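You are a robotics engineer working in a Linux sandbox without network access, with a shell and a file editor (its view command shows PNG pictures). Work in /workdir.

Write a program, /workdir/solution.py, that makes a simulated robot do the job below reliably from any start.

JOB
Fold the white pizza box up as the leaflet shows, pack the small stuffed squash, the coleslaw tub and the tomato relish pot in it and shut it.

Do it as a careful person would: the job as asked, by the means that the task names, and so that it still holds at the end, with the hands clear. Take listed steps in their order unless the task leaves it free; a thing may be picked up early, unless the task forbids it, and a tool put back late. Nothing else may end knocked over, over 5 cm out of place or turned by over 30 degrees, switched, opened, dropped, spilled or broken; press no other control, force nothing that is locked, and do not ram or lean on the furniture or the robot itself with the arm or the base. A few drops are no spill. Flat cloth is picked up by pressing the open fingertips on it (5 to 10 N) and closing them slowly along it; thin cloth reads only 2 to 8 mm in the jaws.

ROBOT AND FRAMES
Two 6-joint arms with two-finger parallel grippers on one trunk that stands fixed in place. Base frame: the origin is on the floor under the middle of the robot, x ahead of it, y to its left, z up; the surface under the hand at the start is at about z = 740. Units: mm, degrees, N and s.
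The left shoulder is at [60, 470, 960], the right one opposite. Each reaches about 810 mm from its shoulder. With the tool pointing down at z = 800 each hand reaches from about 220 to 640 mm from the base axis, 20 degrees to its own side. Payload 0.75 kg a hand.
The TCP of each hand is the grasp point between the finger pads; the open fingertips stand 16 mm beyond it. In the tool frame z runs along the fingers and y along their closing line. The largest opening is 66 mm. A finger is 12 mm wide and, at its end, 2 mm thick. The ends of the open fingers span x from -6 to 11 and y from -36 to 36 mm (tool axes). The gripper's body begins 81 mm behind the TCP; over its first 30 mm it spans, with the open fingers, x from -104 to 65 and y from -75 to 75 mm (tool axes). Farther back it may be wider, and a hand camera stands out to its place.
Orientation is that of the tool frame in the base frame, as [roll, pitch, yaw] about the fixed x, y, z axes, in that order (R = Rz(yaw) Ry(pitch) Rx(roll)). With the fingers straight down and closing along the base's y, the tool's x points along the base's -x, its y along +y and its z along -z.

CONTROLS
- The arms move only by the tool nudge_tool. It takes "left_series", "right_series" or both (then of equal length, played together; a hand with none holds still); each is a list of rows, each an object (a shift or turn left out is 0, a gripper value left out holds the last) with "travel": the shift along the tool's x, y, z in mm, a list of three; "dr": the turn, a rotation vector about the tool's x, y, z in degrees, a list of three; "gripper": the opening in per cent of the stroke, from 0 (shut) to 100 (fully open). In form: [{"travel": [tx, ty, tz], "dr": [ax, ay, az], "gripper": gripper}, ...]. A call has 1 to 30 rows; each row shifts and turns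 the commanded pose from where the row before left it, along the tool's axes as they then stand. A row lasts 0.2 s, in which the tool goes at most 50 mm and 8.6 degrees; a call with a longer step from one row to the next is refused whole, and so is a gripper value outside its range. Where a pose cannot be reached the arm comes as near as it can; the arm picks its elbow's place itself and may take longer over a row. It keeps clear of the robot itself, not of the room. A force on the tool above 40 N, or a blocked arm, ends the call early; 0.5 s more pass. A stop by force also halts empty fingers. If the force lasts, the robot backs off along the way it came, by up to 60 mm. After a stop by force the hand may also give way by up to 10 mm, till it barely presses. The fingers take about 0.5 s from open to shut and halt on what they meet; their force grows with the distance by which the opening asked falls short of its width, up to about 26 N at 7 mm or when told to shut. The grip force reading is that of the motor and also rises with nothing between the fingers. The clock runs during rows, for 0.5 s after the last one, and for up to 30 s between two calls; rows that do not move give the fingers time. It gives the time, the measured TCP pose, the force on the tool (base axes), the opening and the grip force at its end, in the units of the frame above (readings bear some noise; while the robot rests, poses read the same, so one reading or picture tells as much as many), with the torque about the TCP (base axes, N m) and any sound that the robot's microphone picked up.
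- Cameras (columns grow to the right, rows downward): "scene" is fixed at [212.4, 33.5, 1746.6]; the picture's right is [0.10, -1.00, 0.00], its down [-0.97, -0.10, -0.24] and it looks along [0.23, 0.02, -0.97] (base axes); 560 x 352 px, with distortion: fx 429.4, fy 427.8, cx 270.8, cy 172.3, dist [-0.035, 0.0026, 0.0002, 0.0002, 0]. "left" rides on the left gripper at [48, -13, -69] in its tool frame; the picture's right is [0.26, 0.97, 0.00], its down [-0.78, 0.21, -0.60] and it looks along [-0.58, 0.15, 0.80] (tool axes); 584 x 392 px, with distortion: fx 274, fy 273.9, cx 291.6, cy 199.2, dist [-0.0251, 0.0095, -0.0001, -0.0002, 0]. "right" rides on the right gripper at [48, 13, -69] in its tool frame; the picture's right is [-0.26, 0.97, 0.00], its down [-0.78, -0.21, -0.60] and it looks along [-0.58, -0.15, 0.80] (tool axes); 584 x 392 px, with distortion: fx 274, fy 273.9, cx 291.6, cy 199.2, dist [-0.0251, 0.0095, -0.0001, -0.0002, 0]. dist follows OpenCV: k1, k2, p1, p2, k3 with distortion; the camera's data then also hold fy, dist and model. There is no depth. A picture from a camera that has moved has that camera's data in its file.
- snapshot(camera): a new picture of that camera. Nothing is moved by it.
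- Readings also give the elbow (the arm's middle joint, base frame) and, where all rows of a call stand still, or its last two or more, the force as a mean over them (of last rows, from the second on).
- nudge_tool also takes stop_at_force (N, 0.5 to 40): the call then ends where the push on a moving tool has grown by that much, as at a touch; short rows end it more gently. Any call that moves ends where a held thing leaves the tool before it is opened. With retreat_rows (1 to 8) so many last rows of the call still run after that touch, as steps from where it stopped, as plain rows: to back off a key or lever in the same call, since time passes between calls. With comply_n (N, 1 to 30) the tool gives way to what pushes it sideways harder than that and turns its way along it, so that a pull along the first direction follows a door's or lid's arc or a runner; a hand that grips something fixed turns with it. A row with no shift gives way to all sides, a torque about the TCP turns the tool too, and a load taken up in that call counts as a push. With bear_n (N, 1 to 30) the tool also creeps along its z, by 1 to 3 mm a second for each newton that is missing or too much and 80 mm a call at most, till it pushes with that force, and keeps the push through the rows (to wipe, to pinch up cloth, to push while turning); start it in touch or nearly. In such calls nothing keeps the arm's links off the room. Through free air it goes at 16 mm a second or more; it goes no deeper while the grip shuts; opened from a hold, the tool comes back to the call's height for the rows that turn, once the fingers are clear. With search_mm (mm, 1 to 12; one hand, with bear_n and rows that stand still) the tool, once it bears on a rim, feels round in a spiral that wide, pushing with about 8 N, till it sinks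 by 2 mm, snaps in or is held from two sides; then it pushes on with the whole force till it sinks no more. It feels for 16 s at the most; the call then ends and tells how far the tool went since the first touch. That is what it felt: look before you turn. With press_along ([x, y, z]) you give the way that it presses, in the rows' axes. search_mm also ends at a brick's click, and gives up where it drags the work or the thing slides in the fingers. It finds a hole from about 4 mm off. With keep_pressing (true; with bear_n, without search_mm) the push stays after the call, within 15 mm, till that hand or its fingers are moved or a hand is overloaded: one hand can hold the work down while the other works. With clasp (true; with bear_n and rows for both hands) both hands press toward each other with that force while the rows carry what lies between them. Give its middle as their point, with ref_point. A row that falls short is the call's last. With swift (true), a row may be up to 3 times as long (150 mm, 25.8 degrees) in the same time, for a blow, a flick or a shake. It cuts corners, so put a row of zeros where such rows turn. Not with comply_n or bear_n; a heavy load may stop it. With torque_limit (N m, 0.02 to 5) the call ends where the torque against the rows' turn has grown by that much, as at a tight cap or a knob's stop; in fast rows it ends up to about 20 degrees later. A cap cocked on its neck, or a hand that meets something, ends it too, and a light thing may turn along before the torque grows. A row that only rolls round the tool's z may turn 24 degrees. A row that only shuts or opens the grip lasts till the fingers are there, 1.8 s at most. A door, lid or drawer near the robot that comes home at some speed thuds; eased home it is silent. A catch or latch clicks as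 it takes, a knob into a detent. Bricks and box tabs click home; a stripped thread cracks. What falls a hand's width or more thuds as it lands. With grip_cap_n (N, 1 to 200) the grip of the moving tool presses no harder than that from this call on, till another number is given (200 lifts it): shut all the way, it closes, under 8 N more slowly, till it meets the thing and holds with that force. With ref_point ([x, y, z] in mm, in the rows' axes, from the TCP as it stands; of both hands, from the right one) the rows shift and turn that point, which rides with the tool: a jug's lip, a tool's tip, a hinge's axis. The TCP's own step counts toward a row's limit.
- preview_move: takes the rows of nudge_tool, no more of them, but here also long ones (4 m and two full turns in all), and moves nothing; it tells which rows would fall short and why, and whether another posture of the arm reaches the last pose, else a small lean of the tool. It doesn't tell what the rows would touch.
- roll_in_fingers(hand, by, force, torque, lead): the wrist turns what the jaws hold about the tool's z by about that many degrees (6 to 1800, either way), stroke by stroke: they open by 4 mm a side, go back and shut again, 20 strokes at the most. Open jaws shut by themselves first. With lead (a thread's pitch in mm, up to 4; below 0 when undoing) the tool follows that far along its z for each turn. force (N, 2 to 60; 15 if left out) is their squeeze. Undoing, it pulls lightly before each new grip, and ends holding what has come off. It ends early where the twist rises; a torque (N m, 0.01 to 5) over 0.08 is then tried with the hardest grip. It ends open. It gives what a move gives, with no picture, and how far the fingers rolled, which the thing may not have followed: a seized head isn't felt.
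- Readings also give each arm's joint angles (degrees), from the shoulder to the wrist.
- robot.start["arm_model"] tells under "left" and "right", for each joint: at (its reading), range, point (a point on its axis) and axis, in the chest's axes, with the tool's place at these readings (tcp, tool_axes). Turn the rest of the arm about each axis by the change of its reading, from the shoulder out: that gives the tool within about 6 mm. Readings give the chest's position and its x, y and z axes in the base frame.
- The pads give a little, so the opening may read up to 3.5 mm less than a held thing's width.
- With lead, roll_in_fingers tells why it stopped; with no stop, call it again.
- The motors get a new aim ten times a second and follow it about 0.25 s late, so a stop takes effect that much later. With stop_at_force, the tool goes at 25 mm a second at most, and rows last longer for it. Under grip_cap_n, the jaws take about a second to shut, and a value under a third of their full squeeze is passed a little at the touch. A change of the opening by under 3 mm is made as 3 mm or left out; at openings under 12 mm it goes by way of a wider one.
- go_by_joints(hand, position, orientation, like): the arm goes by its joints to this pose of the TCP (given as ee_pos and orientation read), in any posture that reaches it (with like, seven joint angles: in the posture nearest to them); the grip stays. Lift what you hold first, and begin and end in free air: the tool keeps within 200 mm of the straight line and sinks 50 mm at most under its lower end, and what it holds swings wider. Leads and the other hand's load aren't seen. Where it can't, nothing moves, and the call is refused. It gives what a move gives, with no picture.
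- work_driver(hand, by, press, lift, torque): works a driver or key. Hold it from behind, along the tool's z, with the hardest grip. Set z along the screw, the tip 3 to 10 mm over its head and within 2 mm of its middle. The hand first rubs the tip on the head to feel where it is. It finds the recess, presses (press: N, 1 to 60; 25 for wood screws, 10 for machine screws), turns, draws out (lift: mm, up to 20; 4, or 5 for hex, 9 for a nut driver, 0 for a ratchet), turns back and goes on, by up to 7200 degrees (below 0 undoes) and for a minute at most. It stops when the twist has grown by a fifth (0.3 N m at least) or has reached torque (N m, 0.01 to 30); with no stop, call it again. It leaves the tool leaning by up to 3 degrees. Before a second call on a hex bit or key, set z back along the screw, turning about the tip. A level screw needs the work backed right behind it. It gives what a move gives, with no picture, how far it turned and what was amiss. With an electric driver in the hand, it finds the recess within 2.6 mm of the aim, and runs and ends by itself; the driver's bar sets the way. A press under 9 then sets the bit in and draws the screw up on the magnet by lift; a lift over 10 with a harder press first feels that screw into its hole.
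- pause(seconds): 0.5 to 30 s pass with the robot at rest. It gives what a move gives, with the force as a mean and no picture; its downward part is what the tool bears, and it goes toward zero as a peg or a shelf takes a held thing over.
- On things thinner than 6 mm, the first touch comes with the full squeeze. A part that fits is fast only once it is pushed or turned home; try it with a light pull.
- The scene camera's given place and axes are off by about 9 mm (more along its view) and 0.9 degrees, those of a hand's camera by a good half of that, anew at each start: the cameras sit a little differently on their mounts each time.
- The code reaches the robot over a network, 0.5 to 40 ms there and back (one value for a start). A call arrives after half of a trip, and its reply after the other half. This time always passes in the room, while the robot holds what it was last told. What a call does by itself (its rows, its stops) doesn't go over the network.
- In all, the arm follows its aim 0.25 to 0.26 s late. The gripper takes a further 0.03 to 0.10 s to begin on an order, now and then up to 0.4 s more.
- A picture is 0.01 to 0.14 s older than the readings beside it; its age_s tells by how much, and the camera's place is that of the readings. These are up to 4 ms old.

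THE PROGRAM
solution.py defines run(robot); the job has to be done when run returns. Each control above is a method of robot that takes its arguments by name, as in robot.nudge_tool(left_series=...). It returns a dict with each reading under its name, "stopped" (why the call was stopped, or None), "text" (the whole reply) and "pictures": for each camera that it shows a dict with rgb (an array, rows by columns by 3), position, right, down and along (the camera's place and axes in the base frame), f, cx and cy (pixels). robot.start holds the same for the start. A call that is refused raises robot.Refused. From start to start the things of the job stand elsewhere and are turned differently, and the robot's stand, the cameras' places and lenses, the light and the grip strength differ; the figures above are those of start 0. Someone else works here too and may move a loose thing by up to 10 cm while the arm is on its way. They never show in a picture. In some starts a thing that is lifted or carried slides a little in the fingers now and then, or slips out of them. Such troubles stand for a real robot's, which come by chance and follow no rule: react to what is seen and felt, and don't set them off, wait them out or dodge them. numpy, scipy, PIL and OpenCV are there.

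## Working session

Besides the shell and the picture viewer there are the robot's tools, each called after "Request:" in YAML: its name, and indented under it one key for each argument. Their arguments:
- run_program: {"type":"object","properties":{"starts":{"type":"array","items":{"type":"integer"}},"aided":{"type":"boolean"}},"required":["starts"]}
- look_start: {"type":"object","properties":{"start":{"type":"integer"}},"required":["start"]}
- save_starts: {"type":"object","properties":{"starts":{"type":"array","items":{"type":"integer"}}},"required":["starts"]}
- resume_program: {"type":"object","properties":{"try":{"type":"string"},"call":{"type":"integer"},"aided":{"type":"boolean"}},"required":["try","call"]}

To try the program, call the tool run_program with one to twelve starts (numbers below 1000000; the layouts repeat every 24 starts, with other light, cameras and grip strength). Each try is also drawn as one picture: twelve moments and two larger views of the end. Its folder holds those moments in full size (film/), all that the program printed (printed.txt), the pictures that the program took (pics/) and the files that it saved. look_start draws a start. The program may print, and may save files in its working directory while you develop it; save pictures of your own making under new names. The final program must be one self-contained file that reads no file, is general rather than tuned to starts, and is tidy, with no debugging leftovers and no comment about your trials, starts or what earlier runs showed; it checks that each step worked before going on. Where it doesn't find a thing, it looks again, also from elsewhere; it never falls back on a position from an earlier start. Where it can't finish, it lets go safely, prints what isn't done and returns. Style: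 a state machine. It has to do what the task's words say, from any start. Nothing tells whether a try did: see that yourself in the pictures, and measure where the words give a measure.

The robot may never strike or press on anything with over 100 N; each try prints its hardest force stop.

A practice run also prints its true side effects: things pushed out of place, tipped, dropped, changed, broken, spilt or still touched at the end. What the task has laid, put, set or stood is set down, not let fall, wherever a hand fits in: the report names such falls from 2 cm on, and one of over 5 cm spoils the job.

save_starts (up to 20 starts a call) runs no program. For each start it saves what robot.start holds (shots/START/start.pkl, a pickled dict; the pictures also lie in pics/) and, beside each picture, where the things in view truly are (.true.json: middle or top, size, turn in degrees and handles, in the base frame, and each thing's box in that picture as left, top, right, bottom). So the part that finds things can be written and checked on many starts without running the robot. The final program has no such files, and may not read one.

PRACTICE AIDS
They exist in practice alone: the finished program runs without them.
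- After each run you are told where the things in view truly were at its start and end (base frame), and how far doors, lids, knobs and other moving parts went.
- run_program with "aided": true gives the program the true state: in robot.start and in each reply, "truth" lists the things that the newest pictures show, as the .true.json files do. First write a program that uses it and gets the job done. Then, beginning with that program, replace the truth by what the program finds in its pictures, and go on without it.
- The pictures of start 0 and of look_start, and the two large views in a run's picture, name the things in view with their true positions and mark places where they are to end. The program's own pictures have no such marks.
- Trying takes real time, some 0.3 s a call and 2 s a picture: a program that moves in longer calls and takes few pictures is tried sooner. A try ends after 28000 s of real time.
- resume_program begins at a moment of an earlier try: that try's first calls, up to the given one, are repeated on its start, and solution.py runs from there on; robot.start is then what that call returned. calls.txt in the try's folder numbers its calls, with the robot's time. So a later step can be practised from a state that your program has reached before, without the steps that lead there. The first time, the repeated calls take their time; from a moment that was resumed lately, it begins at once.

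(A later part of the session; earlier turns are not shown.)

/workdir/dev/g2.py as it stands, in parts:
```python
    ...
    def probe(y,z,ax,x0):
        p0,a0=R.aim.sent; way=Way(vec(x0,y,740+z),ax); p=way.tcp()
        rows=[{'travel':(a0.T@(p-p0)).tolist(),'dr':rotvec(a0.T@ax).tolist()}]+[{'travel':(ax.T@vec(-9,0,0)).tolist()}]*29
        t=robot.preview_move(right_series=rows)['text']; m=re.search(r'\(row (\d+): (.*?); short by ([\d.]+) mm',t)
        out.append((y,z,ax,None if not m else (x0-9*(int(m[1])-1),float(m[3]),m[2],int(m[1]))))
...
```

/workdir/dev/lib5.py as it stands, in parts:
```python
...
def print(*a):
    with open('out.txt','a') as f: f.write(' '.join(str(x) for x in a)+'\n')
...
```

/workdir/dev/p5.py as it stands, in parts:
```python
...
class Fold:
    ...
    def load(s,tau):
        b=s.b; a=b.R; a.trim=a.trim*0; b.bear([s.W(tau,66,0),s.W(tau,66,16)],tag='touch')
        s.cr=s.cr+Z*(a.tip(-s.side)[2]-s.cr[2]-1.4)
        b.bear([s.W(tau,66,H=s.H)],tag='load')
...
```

Request:
resume_program:
  try: "runs/084_start12"
  call: 1

```text
start 12: the program ran to its end; ended at 10 s after 110 calls; force stops 0; side effects: none; picture: runs/085_start12/film.png
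truly, at the start (base frame, mm): white pizza box middle [422.0, -164.0, 741.0], turned -180.0 degrees; small stuffed squash middle [593.0, 152.0, 768.0], turned -86.0 degrees; white pizza box inside top [422.0, -165.0, 743.0], turned -180.0 degrees; coleslaw tub middle [473.0, 145.0, 769.0], turned -86.0 degrees; tomato relish pot middle [396.0, 140.0, 765.0], turned -86.0 degrees; cherry cheese board middle [518.0, 147.0, 745.0], turned -86.0 degrees; white pizza box right side middle [296.0, -164.0, 741.0], turned to -0.0 degrees (shut 90.0, open 0.0); white pizza box back wall middle [422.0, -275.0, 741.0], turned to -0.0 degrees (shut 90.0, open 0.0); white pizza box front wall middle [422.0, -53.0, 741.0], turned to -0.0 degrees (shut 90.0, open 0.0); white pizza box right back ear middle [296.0, -275.0, 741.0], turned to 0.0 degrees (shut 90.0, open 0.0); white pizza box right front ear middle [296.0, -52.0, 741.0], turned to -0.0 degrees (shut 90.0, open 0.0); white pizza box wall top middle [421.0, -25.0, 741.0], turned to -0.0 degrees (shut 90.0, open 0.0); white pizza box left side middle [548.0, -163.0, 741.0], turned to 0.0 degrees (shut 90.0, open 0.0); white pizza box inner wall middle [421.0, 3.0, 741.0], turned to -0.0 degrees (shut 90.0, open 0.0); white pizza box left back ear middle [548.0, -274.0, 741.0], turned to 0.0 degrees (shut 90.0, open 0.0); white pizza box left front ear middle [548.0, -51.0, 741.0], turned to -0.0 degrees (shut 90.0, open 0.0)
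truly, at the end (base frame, mm): white pizza box middle [422.0, -164.0, 741.0], turned -180.0 degrees; small stuffed squash middle [593.0, 152.0, 768.0], turned -86.0 degrees; white pizza box inside top [422.0, -165.0, 743.0], turned -180.0 degrees; coleslaw tub middle [473.0, 145.0, 769.0], turned -86.0 degrees; tomato relish pot middle [396.0, 140.0, 765.0], turned -86.0 degrees; white pizza box back wall middle [422.0, -275.0, 741.0], turned to -0.0 degrees (shut 90.0, open 0.0); white pizza box left back ear middle [548.0, -274.0, 741.0], turned to 0.0 degrees (shut 90.0, open 0.0); white pizza box lid middle [422.0, -381.0, 741.0], turned to 0.0 degrees (shut 90.0, open 0.0); white pizza box right back ear middle [296.0, -275.0, 741.0], turned to 0.0 degrees (shut 90.0, open 0.0); white pizza box left side middle [548.0, -163.0, 741.0], turned to 0.0 degrees (shut 90.0, open 0.0); white pizza box right side middle [296.0, -164.0, 741.0], turned to -0.0 degrees (shut 90.0, open 0.0); white pizza box left lid wing middle [538.0, -384.0, 741.0], turned to 0.0 degrees (shut 90.0, open 0.0); white pizza box right lid wing middle [306.0, -385.0, 741.0], turned to 0.0 degrees (shut 90.0, open 0.0); white pizza box front wall middle [422.0, -53.0, 741.0], turned to -0.0 degrees (shut 90.0, open 0.0); white pizza box wall top middle [421.0, -25.0, 741.0], turned to -0.0 degrees (shut 90.0, open 0.0); white pizza box lid flap middle [423.0, -483.0, 741.0], turned to 0.0 degrees (shut 90.0, open 0.0)
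truly, parts that move: white pizza box right side turns from 90 (shut) to 0 (open) degrees: -0 at the start, -0 to -0 on the way, -0 at the end; white pizza box back wall turns from 90 (shut) to 0 (open) degrees: -0 at the start, -0 to -0 on the way, -0 at the end; white pizza box front wall turns from 90 (shut) to 0 (open) degrees: -0 at the start, -0 to -0 on the way, -0 at the end; white pizza box right back ear turns from 90 (shut) to 0 (open) degrees: 0 at the start, 0 to 0 on the way, 0 at the end; white pizza box right front ear turns from 90 (shut) to 0 (open) degrees: -0 at the start, -0 to -0 on the way, -0 at the end; white pizza box wall top turns from 90 (shut) to 0 (open) degrees: -0 at the start, -0 to -0 on the way, -0 at the end; white pizza box left side turns from 90 (shut) to 0 (open) degrees: 0 at the start, 0 to 0 on the way, 0 at the end; white pizza box inner wall turns from 90 (shut) to 0 (open) degrees: -0 at the start, -0 to -0 on the way, -0 at the end
```

```bash
cd /workdir; python3 - <<'E'
import pickle,glob
o=pickle.load(open(sorted(glob.glob('runs/*'))[-1]+'/probe.pkl','rb'))
print('; '.join(f"{y},{z},{k}:{'-' if r is None else '%d%s'%(r[0]+min(r[1],9)/2,'' if 'body' in r[2] else '?')}" for y,z,ax,r,k in o).replace(' ',''))
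E
```

```text
-250,3,(0,-20,0):-;-250,3,(0,-10,0):209;-250,3,(0,0,0):227;-250,3,(0,10,0):246;-250,3,(0,20,0):263;-250,3,(0,35,0):273;-250,3,(45,-20,0):207;-250,3,(45,-10,0):218;-250,3,(45,0,0):235;-250,3,(45,10,0):252;-250,3,(45,20,0):271;-250,3,(45,35,0):282;-250,3,(90,-20,0):209;-250,3,(90,-10,0):219;-250,3,(90,0,0):246;-250,3,(90,10,0):263;-250,3,(90,20,0):281;-250,3,(90,35,0):298;-250,3,(135,-20,0):209;-250,3,(135,-10,0):219;-250,3,(135,0,0):237;-250,3,(135,10,0):255;-250,3,(135,20,0):307;-250,3,(135,35,0):326;-250,3,(-90,-20,0):209;-250,3,(-90,-10,0):219;-250,3,(-90,0,0):246;-250,3,(-90,10,0):263;-250,3,(-90,20,0):363?;-250,3,(-90,35,0):444?;-470,3,(0,-20,0):189;-470,3,(0,-10,0):207;-470,3,(0,0,0):227;-470,3,(0,10,0):246?;-470,3,(0,20,0):263;-470,3,(0,35,0):444?;-470,3,(45,-20,0):207;-470,3,(45,-10,0):218;-470,3,(45,0,0):235;-470,3,(45,10,0):246?;-470,3,(45,20,0):381?;-470,3,(45,35,0):354?;-470,3,(90,-20,0):209;-470,3,(90,-10,0):219;-470,3,(90,0,0):246;-470,3,(90,10,0):263;-470,3,(90,20,0):381?;-470,3,(90,35,0):300;-470,3,(135,-20,0):209;-470,3,(135,-10,0):225;-470,3,(135,0,0):246;-470,3,(135,10,0):272;-470,3,(135,20,0):389?;-470,3,(135,35,0):327;-470,3,(-90,-20,0):209;-470,3,(-90,-10,0):219;-470,3,(-90,0,0):246;-470,3,(-90,10,0):263;-470,3,(-90,20,0):281;-470,3,(-90,35,0):444?;-250,30,(0,0,0):192;-250,30,(0,25,0):270;-250,30,(90,0,0):228;-250,30,(90,25,0):282;-250,60,(0,0,0):182;-250,60,(0,25,0):201;-250,60,(90,0,0):219;-250,60,(90,25,0):254;-250,100,(0,0,0):-;-250,100,(0,25,0):-;-250,100,(90,0,0):-;-250,100,(90,25,0):217;-250,140,(0,0,0):-;-250,140,(0,25,0):-;-250,140,(90,0,0):-;-250,140,(90,25,0):-;-100,3,(0,0,-45):444?;-100,3,(0,0,-25):443?;-100,3,(0,0,25):228;-100,3,(0,0,45):234;-100,3,(90,0,-45):444?;-100,3,(90,0,-25):443?;-100,3,(90,0,25):246;-100,3,(90,0,45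):246;-250,3,(0,0,-45):228;-250,3,(0,0,-25):234;-250,3,(0,0,25):228;-250,3,(0,0,45):234;-250,3,(90,0,-45):246;-250,3,(90,0,-25):246;-250,3,(90,0,25):246;-250,3,(90,0,45):254?;-400,3,(0,0,-45):228;-400,3,(0,0,-25):235;-400,3,(0,0,25):228;-400,3,(0,0,45):234;-400,3,(90,0,-45):246;-400,3,(90,0,-25):246;-400,3,(90,0,25):246;-400,3,(90,0,45):246?;0,3,(0,0,0):444?;0,3,(90,0,0):444?;-100,3,(0,0,0):228;-100,3,(90,0,0):246;-350,3,(0,0,0):227;-350,3,(90,0,0):246;-600,3,(0,0,0):227;-600,3,(90,0,0):246
```

```bash
cd /workdir; cut -c1-210 runs/069_start12/out.txt | head -64
```

```text
touch r e [-1.2 -0.6 -0.2] tips [271.8 -346.3 735.8] [337.3 -344.7 742.6] F [0.2 1.3 16.7] op 65.9 0.1 lf=103 rbe=101 llw=49 rs=89 lbe=98 wt=82 fw=90 box 410,-111,742 1 0
load r e [-1.1 -0.7 -0.1] tips [271.9 -346.4 735.5] [337.4 -344.7 742.5] F [-3.1 0.8 25.0] op 65.9 0.0 box 410,-111,742 1 0
grip r e [0.3 -0.7 -0.1] tips [279.1 -346.1 736.1] [337.3 -344.7 742.4] F [-2.9 -0.6 21.8] op 58.5 8.5 box 410,-111,742 1 0
stroke r e [0.4 -2.2 -0.4] tips [280.5 -347.6 748.2] [337.9 -346.2 742.3] F [-8.2 -4.9 30.7] op 57.7 8.7 rlw=18 ls=90 box 410,-111,742 1 0
stroke r e [1.0 -3.1 -0.7] tips [285.3 -348.3 759.4] [338.0 -347.1 742.3] F [-3.4 -5.7 25.8] op 55.4 8.6 rlw=36 box 410,-111,742 1 0
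stroke r e [-0.7 -3.6 -1.3] tips [292.1 -348.8 768.0] [335.0 -347.5 742.5] F [-4.2 -5.6 21.5] op 49.9 6.6 rlw=52 box 410,-111,742 1 0
back 46 r e [-3.9 -0.0 0.0] tips [269.0 -345.0 742.8] [334.1 -344.6 742.4] F [-2.0 0.7 13.9] op 65.1 0.1 rlw=23 box 410,-111,742 1 0
touch r e [1.6 0.6 -0.3] tips [280.1 -344.8 742.0] [345.9 -343.4 742.5] F [0.7 2.0 19.1] op 65.9 0.1 box 411,-111,742 1 0
load r e [1.8 0.6 -0.3] tips [280.5 -344.8 741.9] [346.0 -343.4 742.5] F [-1.1 1.5 24.6] op 65.5 0.0 box 411,-111,742 1 0
a 28.222112632961522 22.9
grip r e [0.7 0.1 -0.1] tips [283.6 -345.3 742.3] [345.6 -343.8 742.4] F [-4.8 -1.1 25.4] op 62.0 8.7 box 410,-111,742 2 0
stroke 36 r e [1.0 -1.6 -0.6] tips [292.8 -346.7 759.5] [345.9 -345.6 742.2] F [-5.5 -4.8 27.8] op 55.8 3.4 rlw=55 box 410,-111,742 2 0
stroke 36 r e [-0.4 -2.6 1.1] tips [305.8 -347.0 773.0] [346.6 -346.6 742.2] F [-6.8 -3.9 28.7] op 51.1 0.0 rlw=78 box 410,-111,742 2 0
pause rlw=83 box 410,-111,742 2 0
back r e [-3.7 1.6 0.3] tips [276.9 -343.7 743.0] [341.5 -342.2 742.5] F [-0.9 4.1 12.2] op 64.7 0.0 rlw=45 box 410,-111,742 2 0
left r e [-0.9 -0.2 -1.6] tips [273.4 -345.6 824.3] [338.8 -344.2 820.8] F [-0.8 -0.5 -2.4] op 65.5 0.1 box 410,-111,742 2 0
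anchor l e [1.7 5.3 -1.8] tips [391.5 -101.3 741.0] F [1.3 -1.6 22.7] op 0.0 16.1 iw=97 box 411,-112,741 2 0
pinch r e [0.8 -2.0 -0.9] tips [421.5 -393.3 770.2] [422.5 -417.9 770.2] F [-0.1 -0.5 1.7] op 24.6 0.0 box 411,-112,741 2 0
lift r e [-0.7 -0.2 -1.7] tips [419.8 -381.3 837.8] F [-0.3 0.2 -2.6] op 2.0 0.0 box 411,-112,741 2 0
lift r e [-1.6 0.1 -0.0] tips [417.4 -336.6 896.0] F [-3.3 -3.4 0.1] op 0.0 18.1 box 411,-112,741 2 0
lift r e [-1.0 -0.6 -0.5] tips [416.9 -308.3 917.2] F [-2.7 -2.4 -0.5] op 0.0 17.6 box 411,-112,741 2 0
pause box 411,-112,741 2 0
down r e [0.3 -1.5 0.7] tips [420.5 -373.6 855.7] F [4.6 1.8 -0.7] op 0.0 18.1 box 411,-112,741 2 0
open r e [-0.9 -1.7 -1.4] tips [417.5 -323.9 886.2] [418.9 -361.8 899.7] F [0.4 0.2 -3.2] op 40.2 0.1 box 411,-112,741 2 0
STOP stopped in row 3 (right hand): the force on the tool passed its limit at 40 N (the readings are from after the stop); the commanded pose is now the measured one []
pre r e [0.0 0.0 0.0] tips [433.2 -435.4 819.5] [433.2 -451.3 755.6] F [-2.4 1.7 0.5] op 65.9 0.1 box 411,-112,741 2 0 stopped in row 3 (right hand): the force on the tool passed its limit at 40 N (the readings
STOP stopped in row 7 (right hand): the force on the tool passed its limit at 40 N (the readings are from after the stop); the commanded pose is now the measured one []
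push r e [0.0 0.0 0.0] tips [433.1 -395.4 816.6] [434.0 -412.8 753.1] F [-0.5 0.5 0.8] op 65.9 0.0 box 411,-113,741 2 0 stopped in row 7 (right hand): the force on the tool passed its limit at 40 N (the reading
push r e [-1.0 -3.2 -6.5] tips [411.8 -159.1 954.7] [412.2 -189.8 896.4] F [0.9 -1.7 -2.4] op 65.9 0.1 box 411,-112,741 2 0
fork r e [-2.1 -8.0 -14.8] tips [411.1 -172.9 928.3] [411.0 -195.0 887.9] F [-0.7 0.5 1.3] op 46.0 0.0 box 411,-112,741 2 0
off l e [8.4 -3.4 35.5] tips [389.7 -72.3 853.8] F [2.9 -4.3 -1.2] op 0.0 16.1 box 411,-112,741 2 0
off l e [1.0 2.7 25.5] tips [384.6 94.7 898.9] F [3.3 -2.6 -0.9] op 0.0 16.4 box 411,-112,741 2 0
push r e [0.7 -8.6 -10.0] tips [411.5 -105.8 899.6] [412.0 -144.0 874.0] F [-3.5 -1.7 0.4] op 46.0 0.1 box 411,-112,741 2 0
push r e [-1.1 -6.2 -8.7] tips [407.7 -57.0 845.9] [409.5 -106.0 836.5] F [-3.9 -4.6 -0.3] op 49.9 0.0 box 411,-112,741 2 0
pause box 411,-112,741 2 0
back r e [1.3 -5.7 -7.5] tips [412.2 -108.6 914.5] [413.2 -150.0 881.5] F [4.8 2.3 -1.0] op 53.0 0.0 box 411,-112,741 2 0
back r e [-0.3 -3.1 -2.8] tips [415.6 -249.2 955.1] [415.9 -267.0 891.6] F [0.4 0.9 0.5] op 65.9 0.0 box 411,-112,741 2 0
away r e [-0.9 -2.3 -2.1] tips [416.9 -296.8 968.9] [416.9 -314.1 905.3] F [-0.2 0.5 -1.8] op 65.9 0.0 box 411,-112,741 2 0
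```

```bash
cd /workdir; cut -c1-200 runs/040_start12/out.txt | head -48; echo; cut -c1-200 runs/042_start12/out.txt | head -32
```

```text
load r e [0.6 -0.2 -0.4] tips [422.6 -131.5 742.3] [422.6 -197.0 742.4] F [0.9 0.3 18.6] op 65.5 0.0 box 422,-164,741 0 0
drag r e [-8.4 13.5 -0.2] tips [416.0 -179.0 742.7] [417.2 -244.1 742.5] F [1.0 6.1 12.3] op 65.1 0.0 box 417,-204,741 1 0
up r e [0.5 -0.5 -3.5] tips [425.5 -192.6 829.2] [425.4 -258.5 829.4] F [-0.2 -0.7 -2.1] op 65.9 0.0 box 419,-207,741 1 0
load r e [-0.8 -0.7 -0.3] tips [264.3 -210.2 739.8] [330.1 -209.3 742.6] F [-0.2 2.7 35.0] op 65.9 0.0 box 419,-207,741 1 0
grip r e [-0.5 -0.8 -0.2] tips [269.6 -210.4 739.9] [329.6 -209.3 742.7] F [-0.6 0.7 25.0] op 60.1 8.6 box 419,-207,741 1 0
stroke r e [-3.9 -3.8 -2.7] tips [291.7 -213.0 778.8] [324.4 -212.5 742.2] F [-8.7 -5.2 27.1] op 49.1 5.8 rs=57 box 419,-207,741 1 0
back 59 r e [-6.5 0.7 0.1] tips [259.9 -208.9 743.0] [322.7 -208.1 742.8] F [-5.4 -2.6 16.3] op 62.8 0.0 rs=25 box 422,-205,741 1 0
load r e [0.1 -1.0 -0.2] tips [274.7 -210.5 742.4] [338.3 -209.6 742.8] F [0.2 2.0 31.2] op 63.6 0.0 box 423,-205,741 1 0
grip r e [2.0 -1.1 -0.4] tips [279.4 -210.6 742.1] [337.9 -209.4 742.7] F [4.8 5.4 28.2] op 58.5 8.8 box 423,-205,741 1 0
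stroke r e [-2.7 -3.5 -0.1] tips [308.4 -212.6 773.8] [336.3 -211.8 742.2] F [-3.9 -4.3 25.0] op 42.1 8.3 rs=90 box 423,-205,741 1 0
close r e [4.7 -4.2 -1.3] tips [331.4 -212.5 755.0] [343.6 -212.3 741.9] F [3.0 -1.2 22.9] op 17.9 0.1 rs=130 box 422,-205,741 1 0
back 133 r e [2.4 -1.9 0.0] tips [276.5 -211.6 742.7] [341.2 -210.1 742.9] F [4.1 3.1 5.2] op 64.7 0.8 rs=67 box 421,-206,741 1 0
load r e [1.0 -1.4 -0.3] tips [311.0 -210.2 742.4] [375.4 -209.1 742.6] F [3.8 1.9 30.1] op 64.4 0.1 box 429,-207,741 1 0
sweep r e [-8.9 -2.1 0.8] tips [341.3 -210.5 753.2] [367.0 -209.9 742.9] F [-0.5 -0.7 19.1] op 27.7 6.1 rs=139 rfe=-7 rbe=-7 box 428,-207,741 1 0
pause rfe=-11 rbe=-11 box 428,-207,741 1 0
back r e [-5.6 0.3 0.6] tips [304.3 -208.9 747.4] [368.5 -207.4 743.0] F [-0.2 2.9 8.3] op 64.4 0.1 rs=83 rfe=0 rbe=0 box 430,-206,741 0 0
left r e [-1.2 1.0 0.7] tips [302.5 -208.1 827.0] [367.5 -206.7 823.5] F [-0.6 -0.4 -2.8] op 65.1 0.1 box 432,-206,742 0 0
load r e [-1.5 -0.8 -0.7] tips [519.6 -206.8 742.2] [583.5 -207.0 739.4] F [-5.0 -1.6 34.5] op 64.0 0.0 box 432,-206,742 0 0
grip r e [0.7 -0.8 -0.6] tips [520.8 -206.7 742.1] [582.8 -206.9 739.7] F [10.6 4.6 23.7] op 62.0 9.1 box 432,-206,741 0 0
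STOP stopped in row 9 (right hand): the held thing left the tool; the commanded pose is now the measured one []
stroke r e [0.0 0.0 0.0] tips [518.2 -204.6 745.2] [549.7 -203.9 778.7] F [-2.5 -0.4 5.8] op 46.0 0.1 ls=27 box 423,-207,741 -1 0 stopped in row 9 (right hand): the held thing left the tool; the comma
back 59 r e [-3.3 -4.7 -0.8] tips [517.6 -210.8 742.5] [581.6 -210.7 741.6] F [3.5 0.4 16.3] op 64.0 0.9 box 420,-210,741 0 0
load r e [-3.7 1.4 -0.7] tips [498.4 -204.4 742.3] [562.0 -204.6 741.8] F [8.3 5.4 28.8] op 63.6 0.1 box 418,-209,741 0 0
grip r e [-3.7 1.4 -0.7] tips [498.4 -204.4 742.3] [561.6 -204.5 741.8] F [8.8 5.9 27.5] op 63.2 8.6 box 417,-209,741 0 0
stroke r e [-12.1 4.8 -2.7] tips [492.3 -200.9 744.1] [513.2 -201.2 765.6] F [0.4 5.9 22.4] op 30.0 0.2 ls=115 box 414,-211,741 0 0
close r e [-9.3 4.4 0.3] tips [492.5 -201.5 744.0] [503.8 -201.3 755.9] F [-0.5 4.7 26.8] op 16.4 0.1 ls=133 box 414,-212,741 0 0
back 135 r e [-6.2 -1.5 -1.1] tips [494.8 -207.8 742.3] [560.3 -207.3 741.1] F [-5.7 -3.4 17.1] op 65.5 0.8 ls=70 box 414,-213,741 0 0
load r e [-3.0 -2.2 -0.8] tips [457.5 -208.1 742.3] [521.9 -208.3 741.7] F [5.3 2.4 25.3] op 64.4 0.0 box 407,-214,741 1 0
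sweep r e [2.2 -2.6 6.6] tips [461.2 -208.6 748.9] [488.0 -208.4 758.7] F [-0.3 -1.2 24.4] op 28.5 6.0 ls=141 lfe=-7 lbe=-7 box 406,-215,741 1 0
pause ls=148 lfe=-28 lbe=-28 box 406,-215,741 1 0
back r e [-2.9 -3.8 -0.7] tips [457.5 -209.9 742.5] [522.1 -209.8 745.2] F [-3.6 -3.1 13.6] op 64.7 0.0 ls=87 lfe=-10 lbe=-10 box 405,-215,741 1 0
left r e [0.7 -3.0 -0.9] tips [466.9 -208.8 822.1] [532.0 -209.3 825.1] F [0.0 -0.3 -2.9] op 65.1 0.0 box 405,-215,741 1 0

load r e [-1.8 -0.6 -1.0] tips [379.4 -56.8 741.6] [383.2 -122.6 742.0] F [4.1 3.7 38.1] op 65.9 0.0 wt=20 rfe=69 lfe=67 rs=81 ls=84 rbe=61 lbe=64 box 402,-242,742 3 0
grip r e [-1.8 -0.5 -1.0] tips [379.4 -57.1 741.7] [383.1 -122.5 742.0] F [1.4 3.3 35.9] op 65.5 6.7 box 402,-242,742 3 0
stroke r e [-6.5 -0.5 -1.7] tips [375.9 -87.5 779.1] [378.5 -123.0 740.4] F [0.4 0.5 28.0] op 52.6 6.4 iw=12 wt=72 box 402,-242,742 3 0
back 85 r e [0.4 2.8 -0.2] tips [382.8 -53.0 742.8] [384.3 -118.8 742.3] F [0.3 2.7 16.4] op 65.9 2.8 iw=-5 wt=10 box 402,-242,742 3 0
load r e [-0.8 -1.4 -0.9] tips [381.0 -69.0 741.8] [384.7 -133.6 742.0] F [6.8 9.3 28.9] op 64.7 0.1 iw=-1 wt=24 box 404,-253,741 5 0
grip r e [-1.0 -1.5 -0.9] tips [380.8 -69.4 741.9] [384.5 -133.7 742.0] F [7.4 8.3 26.6] op 64.4 6.4 box 404,-253,741 5 0
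stroke r e [-7.6 -1.8 0.0] tips [375.7 -105.3 774.7] [378.0 -136.6 740.6] F [0.9 -0.4 22.6] op 46.4 1.7 iw=12 wt=83 box 403,-255,741 5 0
close r e [-8.2 -2.8 -2.3] tips [376.5 -127.3 749.6] [377.0 -135.5 740.7] F [3.6 1.4 20.2] op 12.1 1.3 iw=7 wt=131 rfe=82 lfe=82 box 402,-254,742 5 0
pause wt=133 box 402,-254,742 5 0
back 138 r e [-2.3 -3.0 -0.8] tips [379.6 -71.2 741.7] [382.9 -134.8 742.4] F [-0.4 -1.4 13.1] op 63.6 0.1 iw=2 wt=77 rfe=69 lfe=67 box 402,-254,742 5 0
left r e [0.1 -2.0 -1.0] tips [381.6 -64.0 825.1] [385.0 -127.8 822.0] F [0.1 0.1 -2.5] op 64.0 0.0 box 402,-254,742 5 0
load r e [-2.1 -2.5 -0.3] tips [377.1 -112.4 739.9] [382.9 -176.1 742.6] F [-0.4 -1.2 30.9] op 64.0 0.0 wt=62 iw=-1 box 401,-280,741 5 0
grip r e [-2.7 0.4 -0.5] tips [377.1 -117.6 739.8] [382.6 -174.2 742.4] F [5.9 5.0 24.3] op 56.9 6.3 box 401,-278,742 5 0
stroke r e [-6.6 -3.7 -4.9] tips [375.2 -143.4 771.7] [377.7 -175.2 741.2] F [4.8 0.1 21.9] op 44.1 0.1 iw=3 wt=106 box 401,-278,742 5 0
back 49 r e [-2.9 -0.2 -0.4] tips [376.0 -109.6 742.2] [382.6 -174.4 742.5] F [5.0 5.9 9.2] op 65.1 0.0 wt=77 iw=1 box 401,-278,742 5 0
load r e [-1.9 -1.4 -0.6] tips [378.8 -129.0 742.1] [384.7 -194.2 742.4] F [4.7 4.3 29.1] op 65.5 0.0 box 401,-279,742 5 0
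grip r e [-1.8 -3.4 -0.8] tips [379.1 -133.6 741.8] [384.6 -194.1 742.3] F [4.6 3.5 31.7] op 60.8 0.1 box 401,-279,742 5 0
stroke r e [-10.1 -3.0 -3.1] tips [373.4 -161.1 775.2] [375.4 -194.7 740.9] F [-1.5 -4.4 24.4] op 48.0 0.1 iw=4 fw=5 wt=115 box 401,-279,742 5 0
pause box 401,-279,742 5 0
back 82 r e [-5.3 -0.6 -0.8] tips [375.4 -128.5 741.7] [381.1 -193.3 742.4] F [-1.5 -0.4 13.2] op 65.1 0.0 fw=0 wt=77 iw=2 box 401,-279,742 5 0
left r e [-2.0 -0.3 -0.6] tips [378.5 -121.9 825.5] [383.9 -187.1 822.4] F [-0.9 -0.5 -2.5] op 65.5 0.0 box 401,-279,742 5 0
```

```bash
cd /workdir; cut -c1-180 runs/046_start12/out.txt | head -24; echo; cut -c1-180 runs/052_start12/out.txt; cut -c1-180 runs/053_start12/out.txt; cut -c1-180 runs/054_start12/out.txt
```

```text
touch r e [-1.5 -1.3 -0.3] tips [378.3 -115.2 739.9] [383.9 -180.8 742.5] F [1.1 1.5 21.6] op 65.9 0.0 iw=2 rfe=69 lfe=67 rs=81 ls=85 lbe=64 box 402,-255,741 5 0
load r e [-1.5 -1.4 0.0] tips [378.3 -115.3 739.9] [383.9 -180.9 742.5] F [0.4 3.6 25.2] op 65.9 0.0 box 402,-255,741 5 0
grip r e [-1.7 0.4 -0.0] tips [378.3 -116.4 740.0] [383.9 -180.1 742.5] F [2.0 4.6 28.8] op 64.0 9.0 box 402,-254,741 5 0
stroke r e [-3.7 -0.9 -0.4] tips [376.4 -121.9 755.8] [382.0 -181.2 742.0] F [4.9 5.7 14.7] op 61.2 9.2 fw=19 box 402,-255,741 5 0
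stroke r e [-6.1 0.3 -1.2] tips [375.0 -129.4 768.7] [379.1 -177.8 742.0] F [3.3 6.0 16.5] op 55.4 6.8 fw=37 rfe=71 lfe=71 rs=78 ls=78 box 402,-255,741 5 0
stroke r e [-7.4 1.1 -2.6] tips [374.5 -139.5 778.1] [377.7 -176.8 741.2] F [-3.0 -1.1 31.9] op 52.6 9.5 fw=54 rfe=78 lfe=78 rs=75 ls=75 box 402,-255,741 5 0
STOP stopped in row 1 (right hand): the force on the tool passed its limit at 42 N (the readings are from after the stop); the commanded pose is now the measured one []
back 53 r e [0.0 0.0 0.0] tips [374.8 -137.1 780.7] [377.5 -176.8 741.1] F [-1.3 -2.4 5.5] op 56.2 0.1 fw=35 rfe=69 lfe=68 box 402,-255,741 5 0 stopped in row 1 (right hand): the f
touch r e [-1.5 -2.2 -0.2] tips [378.6 -125.2 742.2] [384.8 -190.4 742.5] F [0.4 0.3 19.9] op 65.5 0.0 fw=22 rs=78 ls=80 box 402,-262,741 5 0
load r e [-1.5 -2.5 -0.3] tips [378.6 -125.5 742.1] [384.8 -190.7 742.4] F [2.0 4.1 26.1] op 65.5 0.1 box 402,-262,741 5 0
grip r e [-1.0 -6.3 -0.6] tips [379.5 -133.7 741.6] [384.9 -190.7 742.3] F [-2.9 1.0 31.9] op 57.3 6.0 fw=26 box 402,-262,741 5 0
stroke r e [-2.6 -5.8 -1.6] tips [378.2 -139.1 755.5] [383.5 -190.9 742.0] F [1.5 1.2 13.8] op 53.8 4.4 fw=47 rfe=73 lfe=73 rs=74 ls=74 box 402,-262,741 5 0
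stroke r e [-4.1 -5.9 -2.9] tips [377.5 -148.8 765.9] [381.9 -191.2 741.6] F [2.1 2.8 18.3] op 49.1 3.5 fw=68 rfe=83 lfe=83 box 402,-262,741 5 0
stroke r e [-5.5 -4.8 -3.9] tips [377.2 -160.0 771.8] [380.4 -190.7 741.4] F [-2.4 -1.5 27.1] op 43.3 0.2 fw=88 rfe=106 lfe=105 ls=76 box 402,-262,741 5 0
a 20.665699340389995 13.692336453747776
up r e [-6.3 -0.6 -0.7] tips [377.0 -158.7 770.2] [380.0 -191.6 741.6] F [2.5 6.4 18.3] op 43.7 0.1 fw=85 rfe=100 lfe=99 box 401,-263,741 5 0
up r e [-5.0 -0.1 -0.4] tips [378.6 -159.8 757.7] [381.3 -191.8 741.6] F [4.3 9.1 25.6] op 35.9 0.1 iw=-0 rfe=98 lfe=96 rs=76 ls=78 box 401,-263,741 5 0
unset r e [-3.6 -0.9 -0.6] tips [380.8 -171.6 746.4] [382.6 -191.7 742.0] F [-2.4 4.6 31.2] op 20.7 0.0 fw=91 iw=-2 rs=79 ls=80 box 401,-263,741 5 0
unset r e [-2.5 1.8 1.6] tips [382.3 -172.2 745.1] [384.3 -192.7 743.7] F [-1.9 3.3 32.1] op 20.7 13.2 fw=84 rfe=88 lfe=88 box 401,-264,741 5 0
pause fw=81 box 401,-264,742 5 0
open r e [-3.3 -2.6 -0.7] tips [376.9 -128.4 745.0] [383.3 -193.9 742.2] F [-3.3 -3.6 20.9] op 65.9 0.4 fw=46 iw=-1 rfe=77 lfe=78 box 400,-267,741 5 0
left r e [-0.4 1.2 3.6] tips [376.6 -83.4 823.6] [382.0 -145.1 846.0] F [-2.2 -3.9 0.7] op 65.9 0.1 fw=42 rfe=75 lfe=76 box 400,-264,741 5 0
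y0 118.49481930616926 64.01414648520115
pre r e [0.2 1.1 -0.4] tips [373.4 -72.1 783.0] [378.9 -133.7 805.6] F [0.5 1.8 0.9] op 65.9 0.2 wt=62 rbe=61 box 400,-264,741 5 0

pre r e [0.1 0.7 0.9] tips [373.8 -76.0 800.0] [379.0 -137.7 822.3] F [0.7 1.4 1.3] op 65.9 0.0 wt=62 fw=42 rfe=75 rs=79 ls=80 rbe=61 lbe=64 box 400,-264,741 5 0
2 r e [-0.2 -0.5 -0.5] tips [379.3 -143.8 785.0] [384.6 -205.5 807.4] F [3.0 4.3 2.0] op 65.9 0.3 wt=91 iw=2 fw=58 rfe=88 rs=77 ls=78 box 402,-281,741 5 0
     tips in box [-10.7 76.7 67.4] [-10.6 138.7 45.0]
jam r e [0.3 -5.4 -3.4] tips [381.5 -170.3 774.6] [386.9 -234.4 789.0] F [2.8 3.5 10.6] op 65.9 0.2 wt=95 iw=4 fw=85 rfe=118 rs=92 ls=90 box 402,-281,741 5 0
     tips in box [-11.0 47.7 49.0] [-10.7 112.1 34.6]
feel r e [-1.0 -4.1 -0.4] tips [382.8 -196.1 779.5] [386.5 -241.7 789.3] F [1.8 3.7 4.6] op 46.8 4.6 box 401,-288,741 5 0
     tips in box [-10.4 47.4 49.3] [-10.2 93.1 39.5]
land r e [-0.2 -4.3 1.8] tips [383.9 -198.6 791.0] [386.8 -238.7 790.7] F [-5.1 -2.4 19.8] op 40.2 0.1 iw=1 wt=98 fw=82 rfe=89 rs=90 box 403,-286,742 5 0
     tips in box [-12.0 48.6 50.7] [-11.4 88.8 51.0]
shift r e [1.3 -7.6 0.9] tips [386.1 -208.1 792.1] [388.4 -248.3 800.0] F [-3.6 5.8 22.9] op 41.0 2.1 iw=-0 fw=87 box 403,-291,741 5 0
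     tips in box [-10.9 43.8 60.0] [-9.6 84.1 52.1]
free r e [1.3 -3.7 1.3] tips [386.5 -208.2 792.4] [388.7 -247.7 803.0] F [-3.1 6.5 21.8] op 41.0 1.7 box 403,-291,741 5 0
     tips in box [-10.4 44.4 63.0] [-9.2 84.0 52.4]
flat r e [0.3 -7.8 -0.4] tips [385.0 -213.1 790.5] [388.5 -253.2 785.2] F [-1.0 1.0 12.8] op 40.6 1.2 iw=2 fw=89 box 403,-293,741 5 0
     tips in box [-11.0 41.0 45.2] [-11.0 81.2 50.5]
over r e [1.2 -12.7 -9.8] tips [386.3 -213.3 771.2] [388.9 -265.9 771.8] F [-1.6 -1.2 3.2] op 52.6 0.7 iw=16 box 403,-302,741 4 0
     tips in box [-11.5 37.0 31.8] [-10.5 89.6 31.2]
y z -0.9089650034644076 31.805517961370242
220 r e [-2.1 3.7 -3.4] tips [384.1 -214.9 764.3] [388.1 -264.2 762.9] F [0.0 5.9 10.3] op 49.5 21.7 iw=19 box 403,-303,742 4 0
     tips in box [-12.2 39.7 22.9] [-12.7 89.2 24.3]
240 r e [-0.5 -6.1 -8.8] tips [386.1 -230.8 749.8] [388.0 -260.3 748.9] F [-1.0 -0.7 0.1] op 29.6 5.6 iw=57 box 403,-320,745 3 1
     tips in box [-11.9 60.4 8.9] [-12.2 90.0 9.8]
260 r e [4.7 -8.2 -5.2] tips [391.3 -229.3 748.8] [392.6 -254.6 747.1] F [0.5 -0.8 2.5] op 25.4 22.4 iw=64 wt=96 box 407,-318,743 2 1
     tips in box [-12.1 63.9 7.1] [-12.6 89.2 8.8]
squeeze r e [4.7 -10.1 -4.7] tips [390.9 -227.0 748.6] [392.2 -252.2 746.6] F [-2.2 -3.0 3.6] op 25.4 22.5 box 406,-316,742 2 1
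     tips in box [-11.5 64.2 6.6] [-12.0 89.5 8.6]
[]
open r e [4.7 -5.8 -1.8] tips [390.3 -215.7 752.2] [391.7 -240.6 749.9] F [-3.6 -2.1 0.8] op 25.0 6.2 iw=69 wt=92 box 407,-305,744 2 2
     tips in box [-13.0 64.9 9.9] [-13.6 89.8 12.2]
up r e [2.8 -5.9 -3.5] tips [388.3 -213.2 830.7] [389.9 -243.4 828.0] F [-0.6 -1.2 -0.2] op 30.4 1.1 iw=49 wt=95 bw=3 l=3 box 404,-296,795 3 13
pause box 405,-295,796 3 13
up6 r e [-3.3 1.2 -5.4] tips [387.3 -226.2 749.3] [388.7 -250.3 747.4] F [0.0 -1.4 -1.4] op 24.2 19.5 iw=70 fw=89 wt=91 rfe=90 rs=90 ls=90 lbe=64 box 404,-315,743 2 1
    [88.7, 91.1, 70.3] []
up14 r e [-2.3 2.5 -5.1] tips [388.5 -228.3 757.3] [389.5 -245.5 755.9] F [0.3 0.9 -2.1] op 17.2 18.8 iw=94 wt=76 bw=3 box 405,-316,747 2 3
    [88.9, 76.1, 93.5] []
t-8 r e [-1.0 3.2 -5.2] tips [390.0 -228.6 756.0] [390.8 -243.8 756.9] F [-3.5 -2.2 0.5] op 15.2 15.3 iw=97 wt=74 bw=-1 box 406,-317,750 2 0
    [89.0, 74.1, 97.0] []
t-16 r e [-1.6 4.1 -4.9] tips [389.3 -227.8 755.3] [390.2 -242.7 758.2] F [-3.0 -3.3 0.5] op 15.2 14.6 box 405,-317,760 3 7
    [89.1, 73.7, 97.7] []
t0 r e [-1.0 2.9 -4.5] tips [389.9 -228.9 757.8] [390.8 -244.0 756.6] F [4.0 2.4 -0.6] op 15.2 15.2 bw=3 box 407,-317,746 3 3
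    [89.1, 73.5, 98.2] []
t8 r e [-0.3 3.7 -1.6] tips [390.6 -227.7 761.9] [391.6 -243.7 758.3] F [2.6 1.3 3.3] op 16.4 17.9 iw=101 fw=90 wt=71 rs=88 box 408,-316,748 2 4
    [90.5, 70.6, 101.4] []
t-8 r e [-2.6 3.9 -4.1] tips [388.5 -231.2 757.4] [389.0 -239.7 757.8] F [-2.9 -1.6 1.6] op 8.6 17.9 iw=110 bw=-2 box 404,-320,753 3 3
    [90.0, 70.5, 109.6] []
t0 r e [-1.4 2.8 -4.4] tips [389.7 -232.3 757.7] [390.2 -240.9 757.0] F [3.7 2.0 -1.9] op 8.6 17.6 iw=106 wt=74 bw=2 box 407,-320,746 3 2
    [90.0, 73.9, 106.3] []
dn r e [2.0 1.5 4.7] tips [392.1 -230.3 756.7] [392.7 -239.6 755.8] F [0.1 0.9 1.5] op 9.4 4.3 iw=100 fw=90 wt=81 rs=89 ls=90 bw=2 lbe=64 box 409,-319,745 3 2 heard: click, click
open r e [1.5 2.4 4.3] tips [390.9 -218.9 757.3] [392.8 -249.1 754.4] F [-0.6 0.1 1.0] op 30.4 0.1 iw=98 bw=0 box 409,-319,741 3 0
up r e [-2.5 -1.1 2.3] tips [385.8 -204.8 866.8] [389.7 -270.4 861.0] F [-0.5 -0.7 -2.7] op 65.9 0.1 box 409,-319,741 3 0
pause box 409,-319,741 3 0
up r e [-0.2 -1.4 3.1] tips [328.3 -265.0 927.7] [332.1 -330.6 921.6] F [2.6 1.8 -0.2] op 65.9 0.1 box 409,-319,741 3 0
up r e [-2.5 -0.7 2.6] tips [325.9 -414.3 927.3] [329.8 -479.8 921.0] F [4.1 0.5 0.0] op 65.9 0.0 rbe=61 rfe=90 box 409,-319,741 3 0
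```

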